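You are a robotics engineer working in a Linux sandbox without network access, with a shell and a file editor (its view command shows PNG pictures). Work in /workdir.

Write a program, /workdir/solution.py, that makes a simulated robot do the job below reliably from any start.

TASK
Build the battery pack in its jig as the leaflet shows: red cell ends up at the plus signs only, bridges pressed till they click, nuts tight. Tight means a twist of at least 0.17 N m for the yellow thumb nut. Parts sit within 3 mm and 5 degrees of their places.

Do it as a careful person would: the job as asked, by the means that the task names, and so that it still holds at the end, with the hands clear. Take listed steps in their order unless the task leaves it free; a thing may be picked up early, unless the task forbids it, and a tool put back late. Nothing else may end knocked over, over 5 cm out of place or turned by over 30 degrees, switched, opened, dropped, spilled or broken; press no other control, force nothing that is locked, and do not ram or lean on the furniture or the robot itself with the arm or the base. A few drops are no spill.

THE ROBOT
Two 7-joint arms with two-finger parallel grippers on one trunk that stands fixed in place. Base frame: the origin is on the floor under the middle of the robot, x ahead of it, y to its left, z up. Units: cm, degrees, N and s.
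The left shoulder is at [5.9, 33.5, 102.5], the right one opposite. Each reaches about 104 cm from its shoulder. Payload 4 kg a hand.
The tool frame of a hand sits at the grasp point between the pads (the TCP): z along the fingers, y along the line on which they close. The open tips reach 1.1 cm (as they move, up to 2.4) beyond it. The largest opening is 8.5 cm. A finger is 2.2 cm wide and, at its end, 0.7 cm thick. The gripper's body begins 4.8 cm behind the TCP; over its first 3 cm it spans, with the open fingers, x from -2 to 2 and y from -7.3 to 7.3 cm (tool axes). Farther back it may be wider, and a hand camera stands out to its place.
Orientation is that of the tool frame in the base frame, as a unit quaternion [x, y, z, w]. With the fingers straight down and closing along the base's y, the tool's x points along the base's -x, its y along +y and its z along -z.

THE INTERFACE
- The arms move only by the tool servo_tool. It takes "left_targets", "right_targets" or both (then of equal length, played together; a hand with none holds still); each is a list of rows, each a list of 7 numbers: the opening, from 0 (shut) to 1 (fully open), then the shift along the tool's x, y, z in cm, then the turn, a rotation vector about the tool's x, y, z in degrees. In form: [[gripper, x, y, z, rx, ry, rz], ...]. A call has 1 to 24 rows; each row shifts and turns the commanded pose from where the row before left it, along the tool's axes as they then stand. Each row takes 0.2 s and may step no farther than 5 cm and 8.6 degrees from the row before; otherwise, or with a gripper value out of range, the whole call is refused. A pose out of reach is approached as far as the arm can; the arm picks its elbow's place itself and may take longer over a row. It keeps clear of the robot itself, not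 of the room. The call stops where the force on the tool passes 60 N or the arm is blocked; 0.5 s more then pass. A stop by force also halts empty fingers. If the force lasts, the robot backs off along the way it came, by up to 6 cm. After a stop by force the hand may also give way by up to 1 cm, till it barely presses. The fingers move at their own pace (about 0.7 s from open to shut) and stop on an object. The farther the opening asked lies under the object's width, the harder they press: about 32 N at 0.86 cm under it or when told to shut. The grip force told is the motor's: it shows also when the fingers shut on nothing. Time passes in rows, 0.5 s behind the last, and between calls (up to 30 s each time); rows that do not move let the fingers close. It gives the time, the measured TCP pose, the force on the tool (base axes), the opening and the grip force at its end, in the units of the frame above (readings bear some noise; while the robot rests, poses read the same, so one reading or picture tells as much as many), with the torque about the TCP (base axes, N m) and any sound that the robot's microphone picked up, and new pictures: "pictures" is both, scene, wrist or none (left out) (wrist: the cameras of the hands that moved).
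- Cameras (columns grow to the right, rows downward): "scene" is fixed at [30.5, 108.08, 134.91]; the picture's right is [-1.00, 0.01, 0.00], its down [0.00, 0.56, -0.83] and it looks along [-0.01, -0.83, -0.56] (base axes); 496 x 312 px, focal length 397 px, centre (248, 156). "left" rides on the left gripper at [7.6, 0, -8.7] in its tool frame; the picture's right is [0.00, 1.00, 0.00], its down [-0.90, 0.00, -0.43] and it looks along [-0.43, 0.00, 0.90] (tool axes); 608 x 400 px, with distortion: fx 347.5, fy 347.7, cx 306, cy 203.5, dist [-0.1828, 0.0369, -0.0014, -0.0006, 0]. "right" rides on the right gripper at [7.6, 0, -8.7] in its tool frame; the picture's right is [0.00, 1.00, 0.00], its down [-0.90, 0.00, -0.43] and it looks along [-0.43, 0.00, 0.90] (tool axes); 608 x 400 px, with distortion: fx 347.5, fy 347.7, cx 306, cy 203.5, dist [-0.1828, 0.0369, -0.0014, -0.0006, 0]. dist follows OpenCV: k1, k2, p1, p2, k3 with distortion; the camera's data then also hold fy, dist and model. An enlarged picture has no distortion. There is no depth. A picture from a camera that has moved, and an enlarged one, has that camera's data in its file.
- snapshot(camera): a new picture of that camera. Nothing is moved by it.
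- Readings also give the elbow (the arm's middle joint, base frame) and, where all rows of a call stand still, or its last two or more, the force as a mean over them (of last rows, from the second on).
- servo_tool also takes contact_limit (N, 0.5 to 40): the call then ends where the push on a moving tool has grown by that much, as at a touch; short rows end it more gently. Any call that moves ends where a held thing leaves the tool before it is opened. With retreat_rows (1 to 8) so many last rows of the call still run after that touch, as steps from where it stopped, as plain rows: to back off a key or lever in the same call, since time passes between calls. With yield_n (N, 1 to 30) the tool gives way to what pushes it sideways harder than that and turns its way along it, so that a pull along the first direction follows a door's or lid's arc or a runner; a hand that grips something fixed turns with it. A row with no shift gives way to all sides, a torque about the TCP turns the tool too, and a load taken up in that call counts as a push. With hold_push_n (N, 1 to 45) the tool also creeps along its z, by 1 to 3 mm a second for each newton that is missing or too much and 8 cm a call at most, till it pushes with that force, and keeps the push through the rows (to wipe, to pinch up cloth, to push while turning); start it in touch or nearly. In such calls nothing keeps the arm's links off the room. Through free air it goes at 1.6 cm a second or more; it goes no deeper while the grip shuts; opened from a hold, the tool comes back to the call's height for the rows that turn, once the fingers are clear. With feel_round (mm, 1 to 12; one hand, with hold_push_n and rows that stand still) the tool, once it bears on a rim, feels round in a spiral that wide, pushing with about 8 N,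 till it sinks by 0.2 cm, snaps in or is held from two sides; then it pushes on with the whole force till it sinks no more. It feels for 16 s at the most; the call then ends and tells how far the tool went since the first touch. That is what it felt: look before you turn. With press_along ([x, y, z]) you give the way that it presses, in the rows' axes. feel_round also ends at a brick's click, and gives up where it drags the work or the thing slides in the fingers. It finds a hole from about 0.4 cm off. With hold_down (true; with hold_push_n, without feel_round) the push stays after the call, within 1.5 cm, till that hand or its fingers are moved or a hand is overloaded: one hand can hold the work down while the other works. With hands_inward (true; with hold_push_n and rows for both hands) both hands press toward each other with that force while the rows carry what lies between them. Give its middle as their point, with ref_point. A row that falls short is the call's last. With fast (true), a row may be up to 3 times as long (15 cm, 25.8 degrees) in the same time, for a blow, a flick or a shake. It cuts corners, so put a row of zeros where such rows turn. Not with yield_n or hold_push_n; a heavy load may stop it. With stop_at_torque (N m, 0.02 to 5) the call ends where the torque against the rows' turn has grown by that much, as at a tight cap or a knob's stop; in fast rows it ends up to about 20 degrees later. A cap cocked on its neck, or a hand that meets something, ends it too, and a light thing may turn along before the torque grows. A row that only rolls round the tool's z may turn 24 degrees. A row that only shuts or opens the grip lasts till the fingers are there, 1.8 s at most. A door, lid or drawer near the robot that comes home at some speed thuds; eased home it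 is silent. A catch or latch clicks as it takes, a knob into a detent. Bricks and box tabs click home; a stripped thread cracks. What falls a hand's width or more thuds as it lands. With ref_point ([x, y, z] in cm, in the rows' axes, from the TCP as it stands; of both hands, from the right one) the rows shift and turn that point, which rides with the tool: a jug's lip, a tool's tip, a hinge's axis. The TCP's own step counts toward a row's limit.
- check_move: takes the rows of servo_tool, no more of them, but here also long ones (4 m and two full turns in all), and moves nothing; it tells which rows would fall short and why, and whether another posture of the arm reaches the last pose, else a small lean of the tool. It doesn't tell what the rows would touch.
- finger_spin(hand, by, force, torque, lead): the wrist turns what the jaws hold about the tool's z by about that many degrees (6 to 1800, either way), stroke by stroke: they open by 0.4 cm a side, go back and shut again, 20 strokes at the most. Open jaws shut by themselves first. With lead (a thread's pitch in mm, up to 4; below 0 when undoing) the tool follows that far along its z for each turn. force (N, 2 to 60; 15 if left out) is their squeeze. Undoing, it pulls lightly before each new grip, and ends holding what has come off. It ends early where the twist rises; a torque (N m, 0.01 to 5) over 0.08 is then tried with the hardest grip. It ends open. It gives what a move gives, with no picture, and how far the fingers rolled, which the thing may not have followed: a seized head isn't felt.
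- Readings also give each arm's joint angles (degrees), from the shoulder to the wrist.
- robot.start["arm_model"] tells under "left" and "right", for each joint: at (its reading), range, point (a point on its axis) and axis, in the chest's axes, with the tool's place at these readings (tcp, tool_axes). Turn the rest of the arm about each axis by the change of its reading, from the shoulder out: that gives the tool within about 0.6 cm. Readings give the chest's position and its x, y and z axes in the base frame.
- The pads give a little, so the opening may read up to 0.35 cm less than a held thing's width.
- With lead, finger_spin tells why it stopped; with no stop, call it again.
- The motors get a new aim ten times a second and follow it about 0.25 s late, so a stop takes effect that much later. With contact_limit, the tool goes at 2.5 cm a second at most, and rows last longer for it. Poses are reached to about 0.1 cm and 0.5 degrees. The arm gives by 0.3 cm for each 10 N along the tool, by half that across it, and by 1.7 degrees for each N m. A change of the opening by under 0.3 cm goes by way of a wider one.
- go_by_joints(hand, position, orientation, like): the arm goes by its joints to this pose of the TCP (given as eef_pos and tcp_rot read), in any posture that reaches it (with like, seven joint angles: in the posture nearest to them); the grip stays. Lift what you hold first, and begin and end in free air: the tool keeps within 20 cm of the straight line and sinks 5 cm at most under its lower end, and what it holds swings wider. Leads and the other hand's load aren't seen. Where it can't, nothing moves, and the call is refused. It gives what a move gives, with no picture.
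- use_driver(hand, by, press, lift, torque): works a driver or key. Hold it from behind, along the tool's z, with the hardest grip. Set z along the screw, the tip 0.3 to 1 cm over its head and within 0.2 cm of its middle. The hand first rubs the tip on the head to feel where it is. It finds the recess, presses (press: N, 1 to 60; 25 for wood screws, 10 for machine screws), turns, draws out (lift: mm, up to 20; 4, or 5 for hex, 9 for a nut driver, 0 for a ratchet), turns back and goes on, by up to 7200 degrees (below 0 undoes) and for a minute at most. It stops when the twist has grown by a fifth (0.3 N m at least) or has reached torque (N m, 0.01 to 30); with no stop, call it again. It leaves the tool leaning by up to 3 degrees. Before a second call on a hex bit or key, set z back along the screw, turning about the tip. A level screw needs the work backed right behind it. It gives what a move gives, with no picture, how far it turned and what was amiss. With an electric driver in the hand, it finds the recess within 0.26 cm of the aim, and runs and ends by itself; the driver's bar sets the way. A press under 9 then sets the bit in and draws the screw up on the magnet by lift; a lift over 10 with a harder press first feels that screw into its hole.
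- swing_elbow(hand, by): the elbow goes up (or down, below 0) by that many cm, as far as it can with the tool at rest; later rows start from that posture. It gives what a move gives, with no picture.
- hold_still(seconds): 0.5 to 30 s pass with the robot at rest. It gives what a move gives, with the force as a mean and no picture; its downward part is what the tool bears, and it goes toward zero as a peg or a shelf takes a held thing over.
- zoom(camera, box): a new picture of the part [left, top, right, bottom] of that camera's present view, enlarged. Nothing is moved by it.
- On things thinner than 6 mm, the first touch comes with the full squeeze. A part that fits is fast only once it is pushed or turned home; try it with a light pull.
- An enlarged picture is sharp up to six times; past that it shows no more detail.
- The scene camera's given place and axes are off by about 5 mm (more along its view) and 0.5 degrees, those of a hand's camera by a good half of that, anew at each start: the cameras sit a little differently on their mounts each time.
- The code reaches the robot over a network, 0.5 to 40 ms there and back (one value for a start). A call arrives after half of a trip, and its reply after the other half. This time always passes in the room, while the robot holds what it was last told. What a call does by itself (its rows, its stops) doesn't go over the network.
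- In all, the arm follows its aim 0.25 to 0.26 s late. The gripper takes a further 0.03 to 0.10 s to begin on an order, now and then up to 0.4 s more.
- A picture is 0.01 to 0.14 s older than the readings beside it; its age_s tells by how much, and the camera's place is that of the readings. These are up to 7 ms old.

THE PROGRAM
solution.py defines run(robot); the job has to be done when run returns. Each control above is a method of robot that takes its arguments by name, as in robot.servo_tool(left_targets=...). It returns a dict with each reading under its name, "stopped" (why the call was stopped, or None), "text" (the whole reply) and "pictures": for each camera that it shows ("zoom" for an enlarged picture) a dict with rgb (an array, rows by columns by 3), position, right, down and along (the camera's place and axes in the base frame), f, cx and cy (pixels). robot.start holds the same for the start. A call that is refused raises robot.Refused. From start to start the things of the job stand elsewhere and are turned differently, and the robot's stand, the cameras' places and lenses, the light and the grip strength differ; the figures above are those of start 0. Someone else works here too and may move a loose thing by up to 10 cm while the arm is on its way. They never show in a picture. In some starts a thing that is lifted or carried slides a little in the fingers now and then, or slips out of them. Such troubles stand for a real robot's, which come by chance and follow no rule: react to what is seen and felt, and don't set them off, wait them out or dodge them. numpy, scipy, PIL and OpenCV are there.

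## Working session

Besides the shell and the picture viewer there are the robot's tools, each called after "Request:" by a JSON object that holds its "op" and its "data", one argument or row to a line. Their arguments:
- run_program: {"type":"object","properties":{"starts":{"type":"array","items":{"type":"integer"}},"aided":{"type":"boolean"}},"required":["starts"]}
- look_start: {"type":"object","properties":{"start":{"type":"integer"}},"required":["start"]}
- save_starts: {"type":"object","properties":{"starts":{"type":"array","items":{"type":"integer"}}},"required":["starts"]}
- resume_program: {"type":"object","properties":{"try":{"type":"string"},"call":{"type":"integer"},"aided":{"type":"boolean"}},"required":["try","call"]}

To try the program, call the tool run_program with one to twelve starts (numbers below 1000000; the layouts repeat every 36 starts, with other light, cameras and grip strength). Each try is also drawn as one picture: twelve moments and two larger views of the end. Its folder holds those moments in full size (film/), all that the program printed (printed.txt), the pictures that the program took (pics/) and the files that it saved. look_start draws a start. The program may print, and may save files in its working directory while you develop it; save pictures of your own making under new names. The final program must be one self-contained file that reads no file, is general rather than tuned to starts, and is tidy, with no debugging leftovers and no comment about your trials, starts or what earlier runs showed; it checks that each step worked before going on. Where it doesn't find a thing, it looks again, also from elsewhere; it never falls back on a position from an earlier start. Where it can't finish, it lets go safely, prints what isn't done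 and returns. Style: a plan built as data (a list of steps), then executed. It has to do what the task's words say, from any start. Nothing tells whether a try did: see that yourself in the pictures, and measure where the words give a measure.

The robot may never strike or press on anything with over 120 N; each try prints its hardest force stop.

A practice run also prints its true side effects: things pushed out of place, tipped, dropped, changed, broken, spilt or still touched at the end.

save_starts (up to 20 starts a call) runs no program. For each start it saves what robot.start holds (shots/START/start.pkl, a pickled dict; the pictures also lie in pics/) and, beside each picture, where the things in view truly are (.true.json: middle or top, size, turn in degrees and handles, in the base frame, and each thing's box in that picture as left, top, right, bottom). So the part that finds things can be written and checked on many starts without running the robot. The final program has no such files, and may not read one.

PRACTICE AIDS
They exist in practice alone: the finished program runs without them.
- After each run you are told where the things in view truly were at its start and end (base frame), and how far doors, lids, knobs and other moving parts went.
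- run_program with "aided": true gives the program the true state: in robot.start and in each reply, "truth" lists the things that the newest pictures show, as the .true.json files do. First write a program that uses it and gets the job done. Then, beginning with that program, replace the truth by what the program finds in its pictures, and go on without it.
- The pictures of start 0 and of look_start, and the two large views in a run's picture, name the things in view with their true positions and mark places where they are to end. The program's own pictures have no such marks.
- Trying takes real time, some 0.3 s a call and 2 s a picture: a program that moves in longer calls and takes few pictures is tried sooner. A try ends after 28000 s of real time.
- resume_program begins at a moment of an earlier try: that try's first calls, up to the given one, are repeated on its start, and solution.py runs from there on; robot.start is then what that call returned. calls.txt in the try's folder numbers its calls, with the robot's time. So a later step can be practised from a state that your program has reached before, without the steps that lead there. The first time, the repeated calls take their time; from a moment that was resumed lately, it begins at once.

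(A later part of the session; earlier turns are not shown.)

```bash
cd /workdir; cat src/30_arm.py src/32_hand.py src/40_fit.py
```

```text
# ---------------------------------------------------------------- the arms

MAX_GAP = 8.5
ROW_CM, ROW_DEG, ROLL_DEG, MAX_ROWS = 4.5, 8.3, 23.0, 24
CARRYING_PACE = 0.6
FOLDED_REACH, LEAST_SHOULDER_ANGLE = 29.0, 11.0
PARK_JOINTS = [-46, 16, 0, 80, 0, 84, 0]
CAMERA_AT = np.array([7.6, 0.0, -8.7])
CAMERA_LOOKS = unit([-0.43, 0.0, 0.90])


class Arm:
    """One arm: what it can reach, and its moves as rows for the servo."""

    def __init__(self, robot, side):
        self.robot, self.side = robot, side
        self.readings = dict(robot.start)
        model = robot.start["arm_model"][side]
        chest = pose(robot.start["chest position"], np.array(robot.start["chest axes"]).T)
        joints = apply(chest, model["point"])
        self.shoulder = np.array([*joints[0, :2], joints[1, 2]])
        self.upper = np.linalg.norm(joints[3] - joints[1])
        self.fore = np.linalg.norm(joints[5] - joints[3])
        self.hand = np.linalg.norm(apply(chest, model["tcp"]) - joints[5])
        self.span = self.upper + self.fore - 0.6
        self.bend_limit = model["range"][5][1] - 4.0
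        self.roll_sign = np.sign(np.dot(model["axis"][6], model["tool_axes"][2]))
        self.aim = self.tool
        self.opening = min(self.gap, MAX_GAP)
        self.camera_error = np.zeros(6)
        self.base = self.mat_colour = None
        self.load = None
        self.outward = np.sign(self.shoulder[1])
        self.park = pose((35, 64 * self.outward, 108), tool_turn(226 * self.outward))

    def read(self, name):
        return self.readings[f"{self.side}_{name}"]

    @property
    def tool(self):
        return pose(self.read("eef_pos"), Rotation.from_quat(self.read("tcp_rot")).as_matrix())

    @property
    def gap(self):
        return self.read("finger_gap")

    def wrist(self, T):
        return T[:3, 3] - self.hand * T[:3, 2]

    def elbow(self, T):
        """The elbow's highest place for this pose of the tool."""
        line = self.wrist(T) - self.shoulder
        length = np.clip(np.linalg.norm(line), 12.0, self.upper + self.fore - 1e-3)
        along = (self.upper ** 2 - self.fore ** 2 + length ** 2) / (2 * length)
        line = unit(line)
        return self.shoulder + along * line + math.sqrt(self.upper ** 2 - along ** 2) * unit(UP - line[2] * line)

    def roll(self, T):
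        """The last joint's angle about the tool's z: 0 with the camera away from the elbow."""
        forearm = T[:3, :3].T @ (self.wrist(T) - self.elbow(T))
        return -heading(forearm)

    def overreach(self, T):
        """How far the wrist is too far out from the shoulder, and how far too near to it or over it."""
        x, y, z = self.wrist(T) - self.shoulder
        elbow = self.upper * bearing(90 - LEAST_SHOULDER_ANGLE)
        farthest, folded, overhead = np.sqrt(np.maximum(
            [self.span ** 2 - z ** 2, FOLDED_REACH ** 2 - z ** 2, self.fore ** 2 - (z - elbow[1]) ** 2], 0))
        return math.hypot(x, y) - farthest, max(folded, elbow[0] + overhead) - math.hypot(x, y)

    def reaches(self, T, spare=0.0, roll_limit=152.0):
        wrist = self.wrist(T)
        too_far = np.linalg.norm(wrist - self.shoulder) > self.span - spare + 1e-6
        if too_far or self.overreach(T)[1] > 0.5 - 2 * min(spare, 0):
            return False
        bend = angle_between(wrist - self.elbow(T), T[:3, 2])
        return 8.0 < bend < self.bend_limit and abs(self.roll(T)) < roll_limit

    def way_to(self, T, start=None):
        """A rough measure of the way between two poses: 1 for half a metre, or for a third of a turn."""
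        start = self.aim if start is None else start
        return gap_xy(T[:3, 3], start[:3, 3]) / 50 + abs(self.roll(T) - self.roll(start)) / 120

    def within_reach(self, T):
        """T, moved level toward the shoulder or away from it as far as the arm asks for."""
        far, near = np.maximum(self.overreach(T), 0)
        return shifted(T, (near - far) * unit((self.wrist(T) - self.shoulder) * (1, 1, 0)))

    def split(self, T):
        """A pose as wrist place, lean and yaw, the yaw counted from the last joint's end stop."""
        lean = swing(-UP, T[:3, 2])
        yaw = heading((rot(-lean) @ T[:3, :3] @ FINGERS_DOWN)[:, 0])
        wrist = self.wrist(T)
        stop = heading(wrist - self.shoulder)
        if T is self.aim:
            expected = 180.0 - self.roll_sign * self.read("joint angles")[6]
        else:
            expected = 180.0 - self.roll(T)
        return np.array([*wrist, *lean, stop + expected + wrap(yaw - stop - expected)])

    def join(self, state):
        R = rot(state[3:6]) @ tool_turn(state[6])
        return pose(state[:3] + self.hand * R[:, 2], R)

    def route(self, corners):
        """Poses a row apart through the corners; the wrist goes straight and never winds up."""
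        states, pace = [self.split(T) for T in corners], CARRYING_PACE if self.load else 1.0
        legs = []
        for a, b in zip(states, states[1:]):
            way = max(np.linalg.norm(self.join(b)[:3, 3] - self.join(a)[:3, 3]) / ROW_CM,
                      np.linalg.norm((b - a)[:3]) / (1.5 * ROW_CM))
            legs.append((a, b, way / pace, np.linalg.norm((b - a)[3:]) / ROW_DEG))
        poses = []
        for a, b, way, turn in legs:
            rows = max(way, turn)
            if rows < 0.01:
                continue
            ease = min(0.5 / rows, 0.5) if way > 0.4 else 0.0
            shares = np.linspace(ease / 2, 1 - ease / 2, math.ceil(rows) + 1)
            poses += [self.within_reach(self.join(a + s * (b - a))) for s in shares if 0 < s < 1] + [self.join(b)]
        return poses

    def rows(self, poses, gap):
        rows, last = [], self.aim
        for T in poses:
            step = inverse(last) @ T
            turn = rotvec(step[:3, :3])
            rolls = np.abs(step[:3, 3]).max() < 1e-6 and np.abs(turn[:2]).max() < 1e-6
            count = max(1, math.ceil(np.linalg.norm(step[:3, 3]) / (ROW_CM + 0.4)),
                        math.ceil(np.linalg.norm(turn) / (ROLL_DEG if rolls else ROW_DEG + 0.25)))
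            for i in range(count):
                shift = rot(-turn * i / count) @ step[:3, 3] / count
                rows.append([round(float(v), 5) + 0.0 for v in (gap / MAX_GAP, *shift, *(turn / count))])
            last = T
        return rows

    def note(self, reply):
        self.readings.update(reply)
        return reply

    def follow(self, poses, gap=None, **options):
        """Go through the poses. Gives the last reply, with all that was heard in its text."""
        self.opening = self.opening if gap is None else gap
        rows, texts = self.rows(poses, self.opening), []
        for first in range(0, len(rows), MAX_ROWS):
            reply = self.note(self.robot.servo_tool(
                **{f"{self.side}_targets": rows[first:first + MAX_ROWS]}, **options))
            texts.append(reply["text"])
            if reply["stopped"]:
                break
        reply["text"] = "\n".join(texts)
        if "is now the measured one" in reply["text"] or "out of reach" in reply["text"]:
            self.aim = self.tool
        elif reply["stopped"] or "hold_push_n" in options:
            nearest = min(poses, key=lambda T: np.linalg.norm(T[:3] - self.tool[:3]))
            self.aim = self.tool if "stop_at_torque" in options else pose(self.tool[:3, 3], nearest[:3, :3])
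        else:
            self.aim = between(poses[-1], self.tool, 0.7)
        if self.load and self.opening == 0 and ("left the tool" in reply["text"] or self.gap < 0.8):
            shape, self.load = self.load.shape, None
            raise Dropped(shape, self.tool[:3, 3])
        return reply

    def go(self, *corners, gap=None):
        reply = self.follow(self.route([self.aim, *corners]) or corners[-1:], gap)
        miss = np.linalg.norm((self.tool - corners[-1])[:3, 3])
        if reply["stopped"] or miss > 2 or turn_between(self.tool, corners[-1]) > 5:
            raise FellShort(self, reply["stopped"] or "out of reach")

    def slide(self, T, step=1.5, **options):
        return self.follow(line(self.aim, T, step), **options)

    def unwind(self):
        """Go to the parking place by the joints, which puts the whole arm into its usual posture."""
        self.note(self.robot.go_by_joints(hand=self.side, position=self.park[:3, 3].tolist(), like=PARK_JOINTS,
                                          orientation=Rotation.from_matrix(self.park[:3, :3]).as_quat().tolist()))
        self.aim = self.tool

    def grip(self, gap):
        return self.follow([self.aim], gap)

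    def hold(self, T):
        """Note that the load is at this pose; the pads keep it in their middle."""
        self.load.pose = inverse(self.tool) @ T
        self.load.pose[1, 3] = 0.0

    def viewpoint(self, target, yaw, distance, pitch=0.0):
        """The tool's pose from which the hand's camera has the target in its middle."""
        R = tool_turn(yaw, pitch)
        return pose(target - R @ (CAMERA_AT + distance * CAMERA_LOOKS), R)

# ---------------------------------------------------------------- the room that a hand takes

PAD_HALF, FOREARM_RADIUS, FAR = 1.1, 5.5, 3.0
# from and to along the tool's x, y and z: palm, body, sensor box, camera, wrist module, wrist
HAND_BODY = [(-2, 2, -3, 3, -9, -4.8), (-3.8, 3.8, -4, 4, -17, -9.3), (-5.3, -3.3, -1.9, 1.9, -12.4, -8.3),
             (3.8, 10.2, -1.7, 1.7, -12, -8.2), (3.8, 8.3, -4.6, 4.6, -17.5, -14.3), (-4.4, 4.4, -4.4, 4.4, -36, -17)]


def tip_reach(gap):
    """How far the finger tips stand beyond the TCP at this opening."""
    return math.sqrt(5.715 ** 2 - (gap / 2 - 0.55) ** 2) - 3.29


def finger_blocks(gap):
    h, tip = gap / 2, tip_reach(gap)
    links = [(PAD_HALF, h, h + 0.75, tip - 3.8, tip), (PAD_HALF, h, h + 1.35, tip - 3.8, tip - 0.8),
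             (1.8, h - 0.1, h + 3.3, tip - 5.5, tip - 3.8),
             (2.0, 0.8, max(h + 3.2, h / 4 + 5.2), tip - 7.5, tip - 5.5), (2.0, 0.0, h / 4 + 6.3, -9.5, tip - 7.5)]
    return np.array([(-x, x, *sorted((s * near, s * far)), back, front)
                     for x, near, far, back, front in links for s in (1, -1)]).reshape(-1, 3, 2)


def block_distances(T, blocks, points, level):
    """How far each block, given in the axes of T, is from the nearest point, and how far from the table."""
    middles, halves = blocks.mean(2), (blocks[..., 1] - blocks[..., 0]) / 2
    local = apply(inverse(T), points)
    local = local[((local > blocks[..., 0].min(0) - FAR) & (local < blocks[..., 1].max(0) + FAR)).all(1)]
    beyond = np.abs(local[:, None] - middles) - halves
    distances = np.linalg.norm(beyond.clip(0), axis=2) + beyond.max(2, initial=-math.inf).clip(None, 0)
    return distances.min(0, initial=FAR), apply(T, middles)[:, 2] - halves @ np.abs(T[2, :3]) - level


class Room:
    """The free room on the bench, for a hand and what it holds; one part may be left out."""

    def __init__(self, bench, but=None):
        self.points, self.level = bench.obstacles(but), bench.level
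        self.tall = self.points[self.points[:, 2] > self.level + POST_TIP + 1]

    def round_hand(self, T, gap):
        return block_distances(T, np.vstack([finger_blocks(gap), np.reshape(HAND_BODY, (-1, 3, 2))]),
                               self.points, self.level)

    def round_part(self, shape, T, table=True):
        block = np.array(shape.size)[None, :, None] * (-0.5, 0.5)
        return float(np.min(block_distances(T, block, self.points, self.level)[:1 + table]))

    def round_forearm(self, arm, T):
        wrist = arm.wrist(T)
        line, points = arm.elbow(T) - wrist, self.tall - wrist
        along = np.clip(points @ line / (line @ line), 0, 1)
        return np.linalg.norm(points - along[:, None] * line, axis=1).min(initial=math.inf) - FOREARM_RADIUS

    def on_the_way(self, arm, T, gap):
        """The least room round the hand, the forearm and the load at this pose."""
        least = min(np.min(self.round_hand(T, gap)), self.round_forearm(arm, T))
        return min(least, self.round_part(arm.load.shape, T @ arm.load.pose)) if arm.load else least

# ---------------------------------------------------------------- measuring a thing by its edges

PROFILE_STEP = 0.5


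def visible_edges(shape, eye):
    """Points on the edges that show from an eye in the shape's own axes, and each edge's direction."""
    found = []
    for z, face_shows in zip(shape.body, (eye[2] < shape.body[0], eye[2] > shape.body[1])):
        rim = shape.rim(z, 0.25 if shape.size[0] < 9 else 0.5)
        side_shows = ((eye - rim[:, :3]) * rim[:, 3:]).sum(1) > 0
        found.append(rim[face_shows ^ side_shows if shape is CELL else face_shows | side_shows])
    found += [mark for mark in shape.marks if (eye[2] - mark[0, 2]) * mark[0, 2] > 0]
    found = np.vstack(found)
    points, directions = found[:, :3], np.cross(UP, found[:, 3:])
    radius, away = shape.size[0] / 2, np.hypot(*eye[:2])
    if shape.round and away > 2 * radius:
        heights = np.arange(shape.body[0] + 0.3, shape.body[1] - 0.2, 0.35)
        flanks = [radius * bearing(heading(eye) + s * math.degrees(math.acos(radius / away))) + UP * z
                  for s in (-1, 1) for z in heights]
        points, directions = np.vstack([points, flanks]), np.vstack([directions, [UP] * len(flanks)])
    return points, directions


def edge_profiles(view, pixels, normals, reach):
    """How strongly the colour changes along each normal: for choosing an edge, and for placing it."""
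    steps = np.arange(-reach - 1, reach + 2) * PROFILE_STEP
    colours = view.sample(view.even, pixels[:, None] + steps[:, None] * normals[:, None])
    logs = np.log(colours + 0.08)
    change = logs[:, 2:] - logs[:, :-2]
    strength = np.linalg.norm(change - 0.6 * change.mean(-1, keepdims=True), axis=-1)
    return strength / (strength + 0.06), np.linalg.norm(colours[:, 2:] - colours[:, :-2], axis=-1)


def best_on_grid(strength, slopes, spread):
    """The move within the spread that lays the most edges onto changes of colour."""
    pixels_moved = np.percentile(np.abs(slopes), 90, axis=0) * spread
    counts = np.clip(np.rint(pixels_moved / 1.2), 0, 9).astype(int)
    moves = grid(*(np.arange(-n, n + 1) * s / max(n, 1) for n, s in zip(counts, spread)))
    slack = 1 + 2 * round(np.max(pixels_moved / np.maximum(counts, 1)) * 0.5 / PROFILE_STEP - 0.5)
    strength = cv2.dilate(strength, np.ones((1, max(slack, 1)), np.uint8))
    last = strength.shape[1] - 1
    index = np.clip(np.rint(moves @ slopes.T / PROFILE_STEP) + last // 2, 0, last).astype(int)
    scores = strength[np.arange(len(slopes)), index].mean(1) - 0.01 * ((moves / spread) ** 2).sum(1)
    return moves[scores.argmax()]


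def edge_offsets(strength, sharpness, doubt):
    """Pixels from each point to its edge, and how much that edge counts."""
    steps = (np.arange(strength.shape[1]) - strength.shape[1] // 2) * PROFILE_STEP
    peaks = (sharpness[:, 1:-1] >= sharpness[:, :-2]) & (sharpness[:, 1:-1] > sharpness[:, 2:])
    merit = peaks * strength[:, 1:-1] ** 2 * np.exp(-0.5 * (steps[1:-1] / doubt) ** 2)
    rows, at = np.arange(len(merit)), merit.argmax(1) + 1
    before, peak, after = (sharpness[rows, at + i] for i in (-1, 0, 1))
    between = np.clip(0.5 * (after - before) / np.maximum(2 * peak - before - after, 1e-6), -0.5, 0.5)
    return steps[at] + between * PROFILE_STEP, (merit.max(1) > 0) * np.clip(strength[rows, at] * 3 - 0.6, 0, 1)


def edges_in(view, shape, T, nudged, floor):
    """The pixels and normals of the edges that show at a pose, and how far they move toward each nudged pose."""
    points, directions = visible_edges(shape, apply(inverse(T), view.eye))
    shown = view.shows(view.project(apply(T, points))) & (apply(T, points)[:, 2] > floor)
    points, directions = points[shown], directions[shown]
    pixels = view.project(apply(T, points))
    normals = unit(view.project(apply(T, points + 0.01 * directions)) - pixels)[:, ::-1] * (1, -1)
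    return pixels, normals, np.array([((view.project(apply(N, points)) - pixels) * normals).sum(1) for N in nudged]).T


def fit_edges(views, shape, guess, spread, frame=None, floor=-math.inf):
    """The pose near a guess that fits the pictures, and the share of its edges that are found there.

    The spread tells how far it may shift and turn along each axis of the frame. Nothing shows below the floor.
    """
    frame = pose(guess[:3, 3]) if frame is None else frame
    free = np.flatnonzero(spread)
    spread = np.array(spread, float)[free]

    def moved(x):
        full = np.zeros(6)
        full[free] = x
        return frame @ pose(full[:3], rot(full[3:])) @ inverse(frame) @ guess

    def profiles(reach):
        found = [edge_profiles(view, *edges[:2], reach) for view, edges in zip(views, shown) if len(edges[0])]
        return [np.vstack(kind) for kind in zip(*found)]

    x = np.zeros(len(free))
    for doubt in (None if len(free) < 5 else 4.0, 3.0, 2.0, 1.5, 1.2):
        shown = [edges_in(view, shape, moved(x), [moved(x + step) for step in 0.01 * np.eye(len(x))], floor)
                 for view in views]
        slopes = np.vstack([edges[2] for edges in shown]) / 0.01
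        if len(slopes) < 12:
            return guess, 0.0
        if doubt is None:
            reach = math.ceil(min((np.abs(slopes) @ spread).max(), 80) / PROFILE_STEP)
            x = best_on_grid(profiles(reach)[0], slopes, spread)
            continue
        offsets, trust = edge_offsets(*profiles(round(5 * doubt)), doubt)
        step, prior = np.zeros(len(x)), np.diag(4 / spread ** 2)
        for _ in range(4):
            weights = trust / (1 + ((offsets - slopes @ step) / (0.45 * doubt)) ** 2)
            step = np.linalg.solve(slopes.T * weights @ slopes + prior, slopes.T * weights @ offsets - prior @ x)
        x = x + step
    near = max(1.2, 0.06 * views[0].scale(guess[:3, 3]))
    return moved(x), float(np.mean(trust * (np.abs(offsets - slopes @ step) < near)))
```

```bash
cd /workdir; cat src/41_spot.py src/42_base.py src/43_stray.py src/50_bench.py
```

```text
# ---------------------------------------------------------------- spotting things by their colours

TABLE = ("mat", "wood")
END_OVER_END = rot((180, 0, 0))


@dataclass
class Probe:
    """Points round a thing, counted from the table under it, that show some colours or lack them."""
    points: np.ndarray
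    colours: tuple
    share: float = 1.0
    shown: bool = True


@dataclass
class Rest:
    """A way in which a thing can stand or lie on the table, and what is then seen of it."""
    shape: Shape
    turn: np.ndarray
    height: float
    step: float
    yaws: np.ndarray
    probes: list


def border(length, width, z, step):
    return rectangle(length, width, z, step)[:, :3]


def ring(radius, z, count=10):
    return circle(radius, z, count=count)[:, :3]


def bar_rest(shape, *more):
    length, width, z = shape.size
    return Rest(shape, np.eye(3), z / 2, 0.5, np.arange(0, 180, 3.0), [
        Probe(grid((-8, -3, 3, 8), (-1.5, 1.5), z), shape.colours, 0.8),
        Probe(border(length - 1, width - 1, z, 1.2), shape.colours),
        Probe(border(length + 1.4, width + 1.4, z, 1.2), shape.colours, shown=False),
        Probe(border(length + 3, width + 3, z / 2, 2.0), TABLE, 0.45), *more])


RESTS = [
    Rest(CELL, np.eye(3), 3.25, 0.25, np.zeros(1), [
        Probe(ring(0.63, 6.5), ("red",), 0.8), Probe(ring(1.5, 6.3), ("red",), shown=False),
        Probe(grid(0, 0, (1, 2, 3, 4, 5)), TABLE, 0.8, False)]),
    Rest(CELL, END_OVER_END, 3.25, 0.15, np.zeros(1), [
        Probe(ring(0.82, 6.8, 14), ("purple",), 0.85), Probe(ring(0.4, 6.8), ("purple", "red"), shown=False),
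        Probe(grid(0, 0, (3, 4, 5)), TABLE, 0.8, False)]),
    Rest(BRIDGE, np.eye(3), 0.75, 0.3, np.arange(0, 180, 10.0), [
        Probe(border(3.6, 1.3, 1.4, 0.8), ("orange",)), Probe(border(5.4, 3.1, 1.1, 0.8), ("orange",), shown=False),
        Probe(border(6.6, 4.4, 0.5, 1.2), TABLE, 0.45)]),
    Rest(NUT, np.eye(3), 0.7, 0.25, np.zeros(1), [
        Probe(ring(0.75, 1.4), ("yellow",)), Probe(ring(1.7, 1.1, 14), ("yellow",), shown=False),
        Probe(ring(2.3, 0.5, 14), TABLE, 0.45)]),
    bar_rest(SPACER, Probe(grid(POCKETS, (-0.3, 0.3), 0.7), ("pale",), 0.6, False)),
    bar_rest(HOOD),
    bar_rest(RACK),
]
BASE_REST = Rest(BASE, np.eye(3), 0.0, 0.7, np.arange(0, 180, 4.0), [
    Probe(grid((-8, 0, 8), (-1.5, 1.5), 2), ("mat", "teal", "pale"), 0.7, False),
    Probe(border(26, 12, 0, 3.0), ("mat",), 0.6), Probe(border(16.6, 2.4, SIGN_Z, 1.0), ("dark", "red"), 0.5),
    Probe(border(19.6, 5.6, 1.0, 1.2), ("mat",), shown=False), Probe(border(22.6, 8.2, 0.3, 1.2), ("mat",), 0.9)])


def board(across, up):
    """Points on the leaflet's slanting board; the middle of its lower edge is the origin."""
    return grid(across, up, 0) @ rot((63, 0, 0)).T


LEAFLET_REST = Rest(None, np.eye(3), 0.0, 1.5, np.arange(0, 360, 4.0), [
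    Probe(board((-19, -7, 7, 19), (1.5, 9)), ("pale",), 0.75),
    Probe(grid(np.arange(-20, 21, 4), (-1.5, -3), 0), TABLE, 0.85),
    Probe(board(np.arange(-20, 21, 2), 1.0), ("pale",)),
    Probe(board((-20, 20), np.arange(1, 29, 2)), ("pale",)),
    Probe(board((-22.5, 22.5), np.arange(0, 12, 1.5)), ("pale",), shown=False),
    Probe(board(np.arange(-18, 19, 4), np.arange(3, 29, 4)), TABLE, shown=False)])


def agreement(views, probe, clouds):
    """How well the views bear out the probe at each of its placings, from 0 to 1."""
    seen, hits = np.sum([view.test(clouds, probe.colours) for view in views], axis=(0, -1))
    share = (hits if probe.shown else seen - hits) / np.maximum(seen, 0.6 * len(probe.points))
    return np.minimum(share / probe.share, 1) * (0.95 + 0.05 * share)


def spot(views, rest, places, least=0.5, yaws=None):
    """The scores and poses, best first and well apart, of the places at which the views show this rest."""
    yaws = rest.yaws if yaws is None else yaws
    turns = np.array([rot(UP * yaw).T for yaw in yaws])
    at, turn = np.divmod(np.arange(len(places) * len(turns)), len(turns))
    scores = np.ones(len(at))
    for probe in rest.probes:
        scores *= agreement(views, probe, places[at, None] + (probe.points @ turns)[turn])
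        at, turn, scores = (a[scores >= least] for a in (at, turn, scores))
    found = []
    while len(scores):
        best = scores.argmax()
        away, off = np.linalg.norm(places[at] - places[at[best]], axis=1), wrap(yaws[turn] - yaws[turn[best]])
        alike = (away < 1.5) & (np.abs(off) < 25) & (scores > 0.96 * scores[best])
        found.append((scores[best], flat(*places[at[alike]].mean(0), yaws[turn[best]] + off[alike].mean())))
        at, turn, scores = (a[away > max(1.5, 0.6 * np.abs(rest.probes[0].points[:, 0]).max())]
                            for a in (at, turn, scores))
    return found


def likely_places(view, rest, level, middle, radius):
    """Places on the table over which the view shows the rest's first colour."""
    first = rest.probes[0]
    width = 1 + 2 * round(0.6 * view.focal[0] / max(view.eye[2] - level, 10))
    mask = cv2.morphologyEx(np.uint8(view.mask(first.colours) & ~view.hidden), cv2.MORPH_OPEN, np.ones((2, 2)))
    pixels = np.argwhere(cv2.dilate(mask, np.ones((width, width)))[::2, ::2])[:, ::-1] * 2
    if not len(pixels):
        return np.zeros((0, 3))
    places = view.ground(pixels, level + first.points[:, 2].mean())[:, :2]
    places = places[np.linalg.norm(places - middle[:2], axis=1) < radius]
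    places = np.unique(np.rint(places / rest.step) @ (1, 1j)) * rest.step
    return np.column_stack([places.real, places.imag, np.full(len(places), level)])

# ---------------------------------------------------------------- finding the base, and the cameras' mounts

SIGNS = np.array([(x, y, SIGN_Z) for x in POCKETS for y in (-SIGN_Y, SIGN_Y)])
SIGN_IS_PLUS = np.repeat(PLUS, 2)
# how far an arm's idea of the base's place and turn may be off, and its camera's place and turn
ARM_DOUBTS = np.array([0.1, 0.1, 0.05, 0.06] + [0.25] * 6)


def sign_inks(view):
    """How much each pixel looks like a white minus and like a red plus."""
    red, green, blue = cv2.split(view.even)
    return np.minimum(np.minimum(red, green), blue), red - np.maximum(green, blue)


def match_signs(view, guess):
    """The base's pose near a guess, either way round, by its row of signs; None if they aren't there."""
    blur = 0.12 * view.scale(guess[:3, 3])
    white, red = (cv2.GaussianBlur(ink, (0, 0), blur) for ink in sign_inks(view))
    between = SIGNS[:-2] + (PITCH / 2, 0, 0)
    steps = np.arange(-2.0, 2.01, 0.16)
    shifts = np.array([(x, y, 0) for x in steps for y in steps])[:, None]
    best = 0.0, None
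    for yaw in np.add.outer((0, 180), np.arange(-9, 9.1, 1.5)).ravel():
        T = guess @ flat(0, 0, 0, yaw)
        signs, ground = view.project(apply(T, SIGNS) + shifts), view.project(apply(T, between) + shifts)
        reds = view.sample(red, signs[:, SIGN_IS_PLUS]) - view.sample(red, ground).mean(1, keepdims=True)
        whites = view.sample(white, signs[:, ~SIGN_IS_PLUS]) - view.sample(white, ground).mean(1, keepdims=True)
        score = np.clip(reds, -0.2, 0.3).mean(1) * np.clip(whites, -0.2, 0.4).mean(1).clip(0)
        if score.max() > best[0]:
            best = score.max(), shifted(T, shifts[score.argmax(), 0])
    return best[1] if best[0] > 0.015 else None


def sign_middles(view, base):
    """The numbers of the signs that show whole, and the pixels of their middles."""
    inks = sign_inks(view)
    patch = np.stack(np.meshgrid(np.linspace(-0.65, 0.65, 53), np.linspace(-0.45, 0.45, 37), [0.0]), -1)[:, :, 0]
    numbers, pixels = [], []
    for number, (middle, plus) in enumerate(zip(SIGNS, SIGN_IS_PLUS)):
        for _ in range(3):
            grid = view.project(apply(base, middle + patch))
            ink = view.sample(inks[int(plus)], grid)
            low, peak = np.percentile(ink, (20, 99))
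            weight = np.clip((ink - low) / max(peak - low, 0.05) - 0.4, 0, 0.3)
            middle = middle + (weight[..., None] * patch).sum((0, 1)) / max(weight.sum(), 1e-6)
        area = weight.mean() / 0.3 * 1.3 * 0.9
        rim = max(weight[:, 0].mean(), weight[:, -1].mean(), weight[0].mean(), weight[-1].mean())
        if view.shows(grid).all() and peak - low > 0.15 and 0.09 < area < 0.38 and rim < 0.04:
            numbers.append(number)
            pixels.append(view.project(apply(base, middle)))
    return numbers, np.array(pixels)


def adjust(base, sightings):
    """For each hand's sightings of the signs: the base's pose in that arm's terms, and its camera's error."""
    def unpack(x):
        return [(shifted(base, x[:3] + own[:3]) @ flat(0, 0, 0, x[3] + own[3]), own[4:])
                for own in x[4:].reshape(-1, len(ARM_DOUBTS))]

    def misses(x):
        found = [x[4:] / np.tile(ARM_DOUBTS, len(sightings))]
        for (T, error), hand in zip(unpack(x), sightings):
            for view, numbers, pixels in hand:
                view.correct(error)
                found.append((view.project(apply(T, SIGNS[numbers])) - pixels).ravel() / view.scale(T[:3, 3]) / 0.02)
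        return np.concatenate(found)

    x = np.zeros(4 + len(ARM_DOUBTS) * len(sightings))
    for loss in ("soft_l1", "cauchy"):
        x = least_squares(misses, x, loss=loss).x
    return unpack(x)

# ---------------------------------------------------------------- measuring a thing that lies anyhow

COMPASS = np.array([bearing(angle)[:2] for angle in range(0, 360, 15)])
ANY_TURN = Rotation.random(1500, 0).as_matrix()


class Patch:
    """A patch of a thing's colours in a picture: how far it reaches each way, and how sure that is."""

    def __init__(self, view, pixels):
        self.view, self.middle = view, pixels.mean(0)
        reach = pixels @ COMPASS.T
        beyond = pixels[reach.argmax(0)] + 4 * COMPASS
        self.reach = reach.max(0) + 0.5
        self.cut = ~view.shows(beyond)
        self.bare = view.sample(np.float32(view.mask(TABLE)), beyond) > 0.5

    def misses(self, points):
        """The centimetres by which the outline of the points lies outside the patch; less where it may be covered."""
        out = (self.view.project(points) @ COMPASS.T).max(-2) - self.reach
        return out * np.where(out < 0, 1.0, np.where(self.cut, 0.0, 0.3 + 0.7 * self.bare)) / self.view.scale(
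            points.reshape(-1, 3)[0])


def patches(view, shape, level):
    """The patches that are big enough to be a good part of such a thing."""
    mask = cv2.morphologyEx(np.uint8(view.mask(shape.colours) & ~view.hidden), cv2.MORPH_OPEN, np.ones((3, 3)))
    count, labels = cv2.connectedComponents(cv2.dilate(mask, np.ones((3, 3))))
    for label in range(1, count):
        own = (labels == label) & (mask > 0)
        patch = Patch(view, np.argwhere(own)[:, ::-1])
        area = own.sum() / view.scale(view.ground(patch.middle, level + 1)[0]) ** 2
        if 0.2 < area / (max(shape.size) * sorted(shape.size)[1]) < 4 and (own & view.mask(shape.colours[:1])).any():
            yield patch


def crossing(views, pixels):
    """The point nearest to the rays of these pixels."""
    rays = [unit(view.ground(pixel, 0.0)[0] - view.eye) for view, pixel in zip(views, pixels)]
    across = [np.eye(3) - np.outer(ray, ray) for ray in rays]
    return np.linalg.solve(sum(across), sum(A @ view.eye for A, view in zip(across, views)))


def fit_anyhow(shape, seen):
    """The pose that fits a thing's patches in several pictures, first by outline, then by edges, and its merit."""
    def misses(points):
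        return np.concatenate([patch.misses(points) for patch in seen], -1)

    def moved(x):
        return pose(middle + x[:3], rot(x[3:] * 100 / max(shape.size)) @ start)

    def merit(T, edges):
        red = [patch.view.test(apply(T, ring(0.6, 3.0)), ("red",))[1].mean() for patch in seen if shape is CELL]
        outline = np.minimum(np.abs(misses(apply(T, shape.corners))), 0.3).mean()
        return edges - outline + (0.3 * (np.mean(red) - 1) if red else 0.03 * T[2, 2])

    views, guesses = [patch.view for patch in seen], []
    middle = crossing(views, [patch.middle for patch in seen])
    rough = np.abs(misses(shape.corners @ ANY_TURN.transpose(0, 2, 1) + middle)).mean(1)
    over = pose(UP * sum(shape.body), END_OVER_END)
    for start in ANY_TURN[rough.argsort()[:12]]:
        T = moved(least_squares(lambda x: np.append(misses(apply(moved(x), shape.corners)), 0.01 * x), np.zeros(6),
                                loss="soft_l1", f_scale=0.06, max_nfev=30).x)
        for guess in (T, T @ over, squared(T), squared(T @ over)):
            if all(np.abs((old @ spin - guess)[:3]).max() > 0.15 for old in guesses for spin in shape.spins):
                guesses.append(guess)
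    fits = [fit_edges(views, shape, guess, (0.5, 0.5, 0.5, 20, 20, 20)) for guess in guesses]
    T, edges = max(fits, key=lambda fit: merit(*fit))
    T = T @ over if shape is SPACER and T[2, 2] < 0 else T
    return T @ flat(0, 0, 0, shape.round * heading(-T[2, :3])), merit(T, edges)

# ---------------------------------------------------------------- what is where on the bench

WORK_RADIUS = 52.0
MAP_SIZE = 130, 180
MAP = grid(np.arange(MAP_SIZE[0]), np.arange(MAP_SIZE[1]) - 90, 0)
LEAFLET_SURFACE = np.vstack([board(np.linspace(-21, 21, 29), np.linspace(0, 29.7, 21)),
                             *(grid(np.linspace(-21, 21, 15), 13.5 + 5.9 * s, 26.5 * (1 - s))
                               for s in np.linspace(0, 1, 10))])
POST_SURFACE = np.vstack([circle(0.5 if z < SLEEVE_TOP else 0.3, z, x, 8)[:, :3]
                          for x in POSTS for z in np.arange(POST_TIP, SIGN_Z, -0.4)])


@dataclass(eq=False)
class Part:
    """A thing and its pose; sharpness is the pixels to a centimetre at which that was measured."""
    shape: Shape
    pose: np.ndarray
    sharpness: float = 0.0

    @property
    def place(self):
        return self.pose[:3, 3]

    def surface(self):
        return apply(self.pose, self.shape.surface)

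    def update(self, seen):
        self.pose = min((seen.pose @ spin for spin in self.shape.spins), key=lambda T: turn_between(T, self.pose))
        self.sharpness = seen.sharpness

    def in_view(self, view):
        return view.shows(view.project(self.surface())).mean()

    def overlaps(self, other):
        inner = apply(inverse(self.pose), other.place + 0.6 * (other.surface() - other.place))
        return (np.abs(inner) < np.array(self.shape.size) / 2).all(1).any()

    def gap_to(self, other):
        return np.linalg.norm(self.surface()[:, None] - other.surface(), axis=2).min()

    def stands_on(self, point, margin=0.0):
        """Whether the point lies over or under this upright thing."""
        return (np.abs(apply(inverse(self.pose), point)[:2]) < np.array(self.shape.size[:2]) / 2 + margin).all()


class Bench:
    """The base, the leaflet, the loose parts and the fitted ones, as last seen."""

    def __init__(self, base):
        self.base = base
        self.leaflet = None
        self.loose, self.fitted = [], []
        self.mat_seen = np.zeros(len(MAP), bool)

    @property
    def level(self):
        return self.base[2, 3]

    def all_of(self, shape):
        return [part for part in self.loose if part.shape is shape]

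    def lacks(self, shape):
        return shape.count - sum(part.shape is shape for part in self.loose + self.fitted)

    def askew(self, part):
        """Whether it lies in some other way than standing on the table or in the rack."""
        return abs(part.pose[2, 2]) < 0.995 or part.place[2] - part.shape.size[2] / 2 > self.level + RACK_FLOOR + 0.3

    def on_mat(self, points):
        index = np.rint(points[:, :2] - MAP[0, :2]).astype(int)
        return self.mat_seen.reshape(MAP_SIZE)[tuple(index.clip(0, np.array(MAP_SIZE) - 1).T)].all()

    def jig(self):
        return Part(JIG, self.base @ pose(UP * JIG.size[2] / 2))

    def obstacles(self, but=None):
        """Points on everything that a hand must keep off."""
        parts = [self.jig(), Part(BASE, self.base @ pose(UP * SIGN_Z / 2)), *self.loose, *self.fitted]
        points = [apply(self.base, POST_SURFACE), *(part.surface() for part in parts if part is not but)]
        return np.vstack(points if self.leaflet is None else [*points, apply(self.leaflet, LEAFLET_SURFACE)])

    def find_leaflet(self, views):
        if self.leaflet is None:
            steps = np.arange(-36, 37, LEAFLET_REST.step)
            found = spot(views, LEAFLET_REST, self.base[:3, 3] + grid(steps, steps, 0), 0.25)
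            self.leaflet = found[0][1] if found else None
        if self.leaflet is not None:
            steps = np.arange(-3, 3.1, 0.4)
            found = spot(views, LEAFLET_REST, self.leaflet[:3, 3] + grid(steps, steps, 0), 0.25,
                         heading(self.leaflet[:3, 0]) + np.arange(-5, 5.1, 1.0))
            self.leaflet = found[0][1] if found else self.leaflet

    def measure(self, view, shape, guess, slack):
        """The part near a guess, fitted to its edges, and the share of them that is found."""
        under = flat(*guess[:2, 3], self.level, heading(guess[:3, 0]))
        round_it = apply(under, border(*np.add(shape.size[:2], 1), 0, 0.5))
        wood, mat = (view.test(round_it, (colour,))[1].sum() for colour in ("wood", "mat"))
        racked = shape is CELL and upright(guess) and any(rack.stands_on(guess[:3, 3]) for rack in self.all_of(RACK))
        foot = self.level + (RACK_FLOOR if racked else -MAT_THICKNESS * (wood > 4 * mat + 3))
        level = squared(guess)
        drop = level[2, 3] - shape.extent(level)[2] / 2 - foot
        if abs(drop) < 0.45 and turn_between(level, guess) < 5:
            guess = shifted(level, -UP * drop)
        floor = self.level + RACK.size[2] + 0.3 if racked else -math.inf
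        turn = 0.0 if shape.round and abs(guess[2, 2]) > 0.995 else math.degrees(2 * slack / max(shape.size))
        T, edges = fit_edges([view], shape, guess, (slack, slack, 0, 0, 0, turn), floor=floor)
        return Part(shape, T, view.scale(T[:3, 3]) * edges * Part(shape, T).in_view(view)), edges

    def sightings(self, view, shapes):
        """The loose parts of these shapes in a picture; no two of them claim the same pixels."""
        def mistaken(new):
            own = view.cover(new.surface()) & view.mask(new.shape.colours)
            return (own & fitted).sum() > 0.3 * own.sum()

        fitted = np.any([view.hidden] + [view.cover(part.surface(), 1)
                                         for part in self.fitted if part.shape in shapes], 0)
        candidates = [(1.0, *self.measure(view, part.shape, part.pose, max(0.4, 3 / part.sharpness)))
                      for part in self.loose if part.shape in shapes and part.in_view(view) > 0.4]
        for rest in (rest for rest in RESTS if rest.shape in shapes):
            places = likely_places(view, rest, self.level, self.base[:3, 3], WORK_RADIUS)
            for score, spotted in spot([view], rest, places)[:3 * rest.shape.count]:
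                part, edges = self.measure(view, rest.shape, spotted @ pose(UP * rest.height, rest.turn), 0.6)
                if (edges > 0.65 and part.in_view(view) > 0.93 and not self.jig().stands_on(part.place)
                        and not mistaken(part)):
                    candidates.append((0.8 + 0.2 * score, part, edges))
        found, claimed = [], np.zeros_like(view.hidden)
        for _, part, edges in sorted(candidates, key=lambda c: -c[0] * c[2]):
            covered = view.cover(part.surface()) & ~view.hidden
            if edges > 0.52 and claimed[covered].mean() < 0.6 and (
                    edges > 0.7 or view.mask(part.shape.colours)[covered].mean() > 0.25):
                found.append(part)
                claimed |= covered
        return found

    def vanished(self, view, part):
        """Whether the picture shows the bare table where the part should be."""
        inner = part.place + 0.7 * (part.surface() - part.place)
        (seen, bare), (_, own) = view.test(inner, TABLE), view.test(inner, part.shape.colours)
        return view.scale(part.place) > 6 and seen.mean() > 0.6 and (bare.sum() - 3 * own.sum()) > 0.65 * seen.sum()

    def hide_leaflet(self, view):
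        if self.leaflet is not None:
            view.hidden |= view.cover(apply(self.leaflet, LEAFLET_SURFACE))

    def unexplained(self, view, shape):
        """The patches of a shape's colours that no known thing accounts for."""
        self.hide_leaflet(view)
        for part in self.loose + self.fitted:
            if part.shape.colours == shape.colours:
                view.hidden |= view.cover(part.surface(), 2)
        return list(patches(view, shape, self.level))

    def observe(self, view):
        """Bring the loose parts up to date with a picture. Gives those that it shows."""
        self.hide_leaflet(view)
        self.mat_seen |= view.test(MAP + UP * self.level, ("mat",))[1]
        shown = []
        for alike in ((RACK, SPACER), (HOOD,), (CELL,), (BRIDGE,), (NUT,)):
            wanted = [shape for shape in alike if sum(part.shape is shape for part in self.fitted) < shape.count]
            for new in self.sightings(view, wanted):
                rivals = [part for part in self.loose if part.shape in alike and part not in shown
                          and new.overlaps(part)]
                known = next((part for part in rivals if part.shape is new.shape), None)
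                if known is None:
                    self.loose.append(new)
                elif new.sharpness > 0.8 * known.sharpness or gap_xy(known.place, new.place) > 6 / new.sharpness:
                    known.update(new)
                self.loose = [part for part in self.loose if part is known or part not in rivals]
                shown.append(known or new)
        self.loose = [part for part in self.loose if part in shown or not self.vanished(view, part)]
        return shown
```

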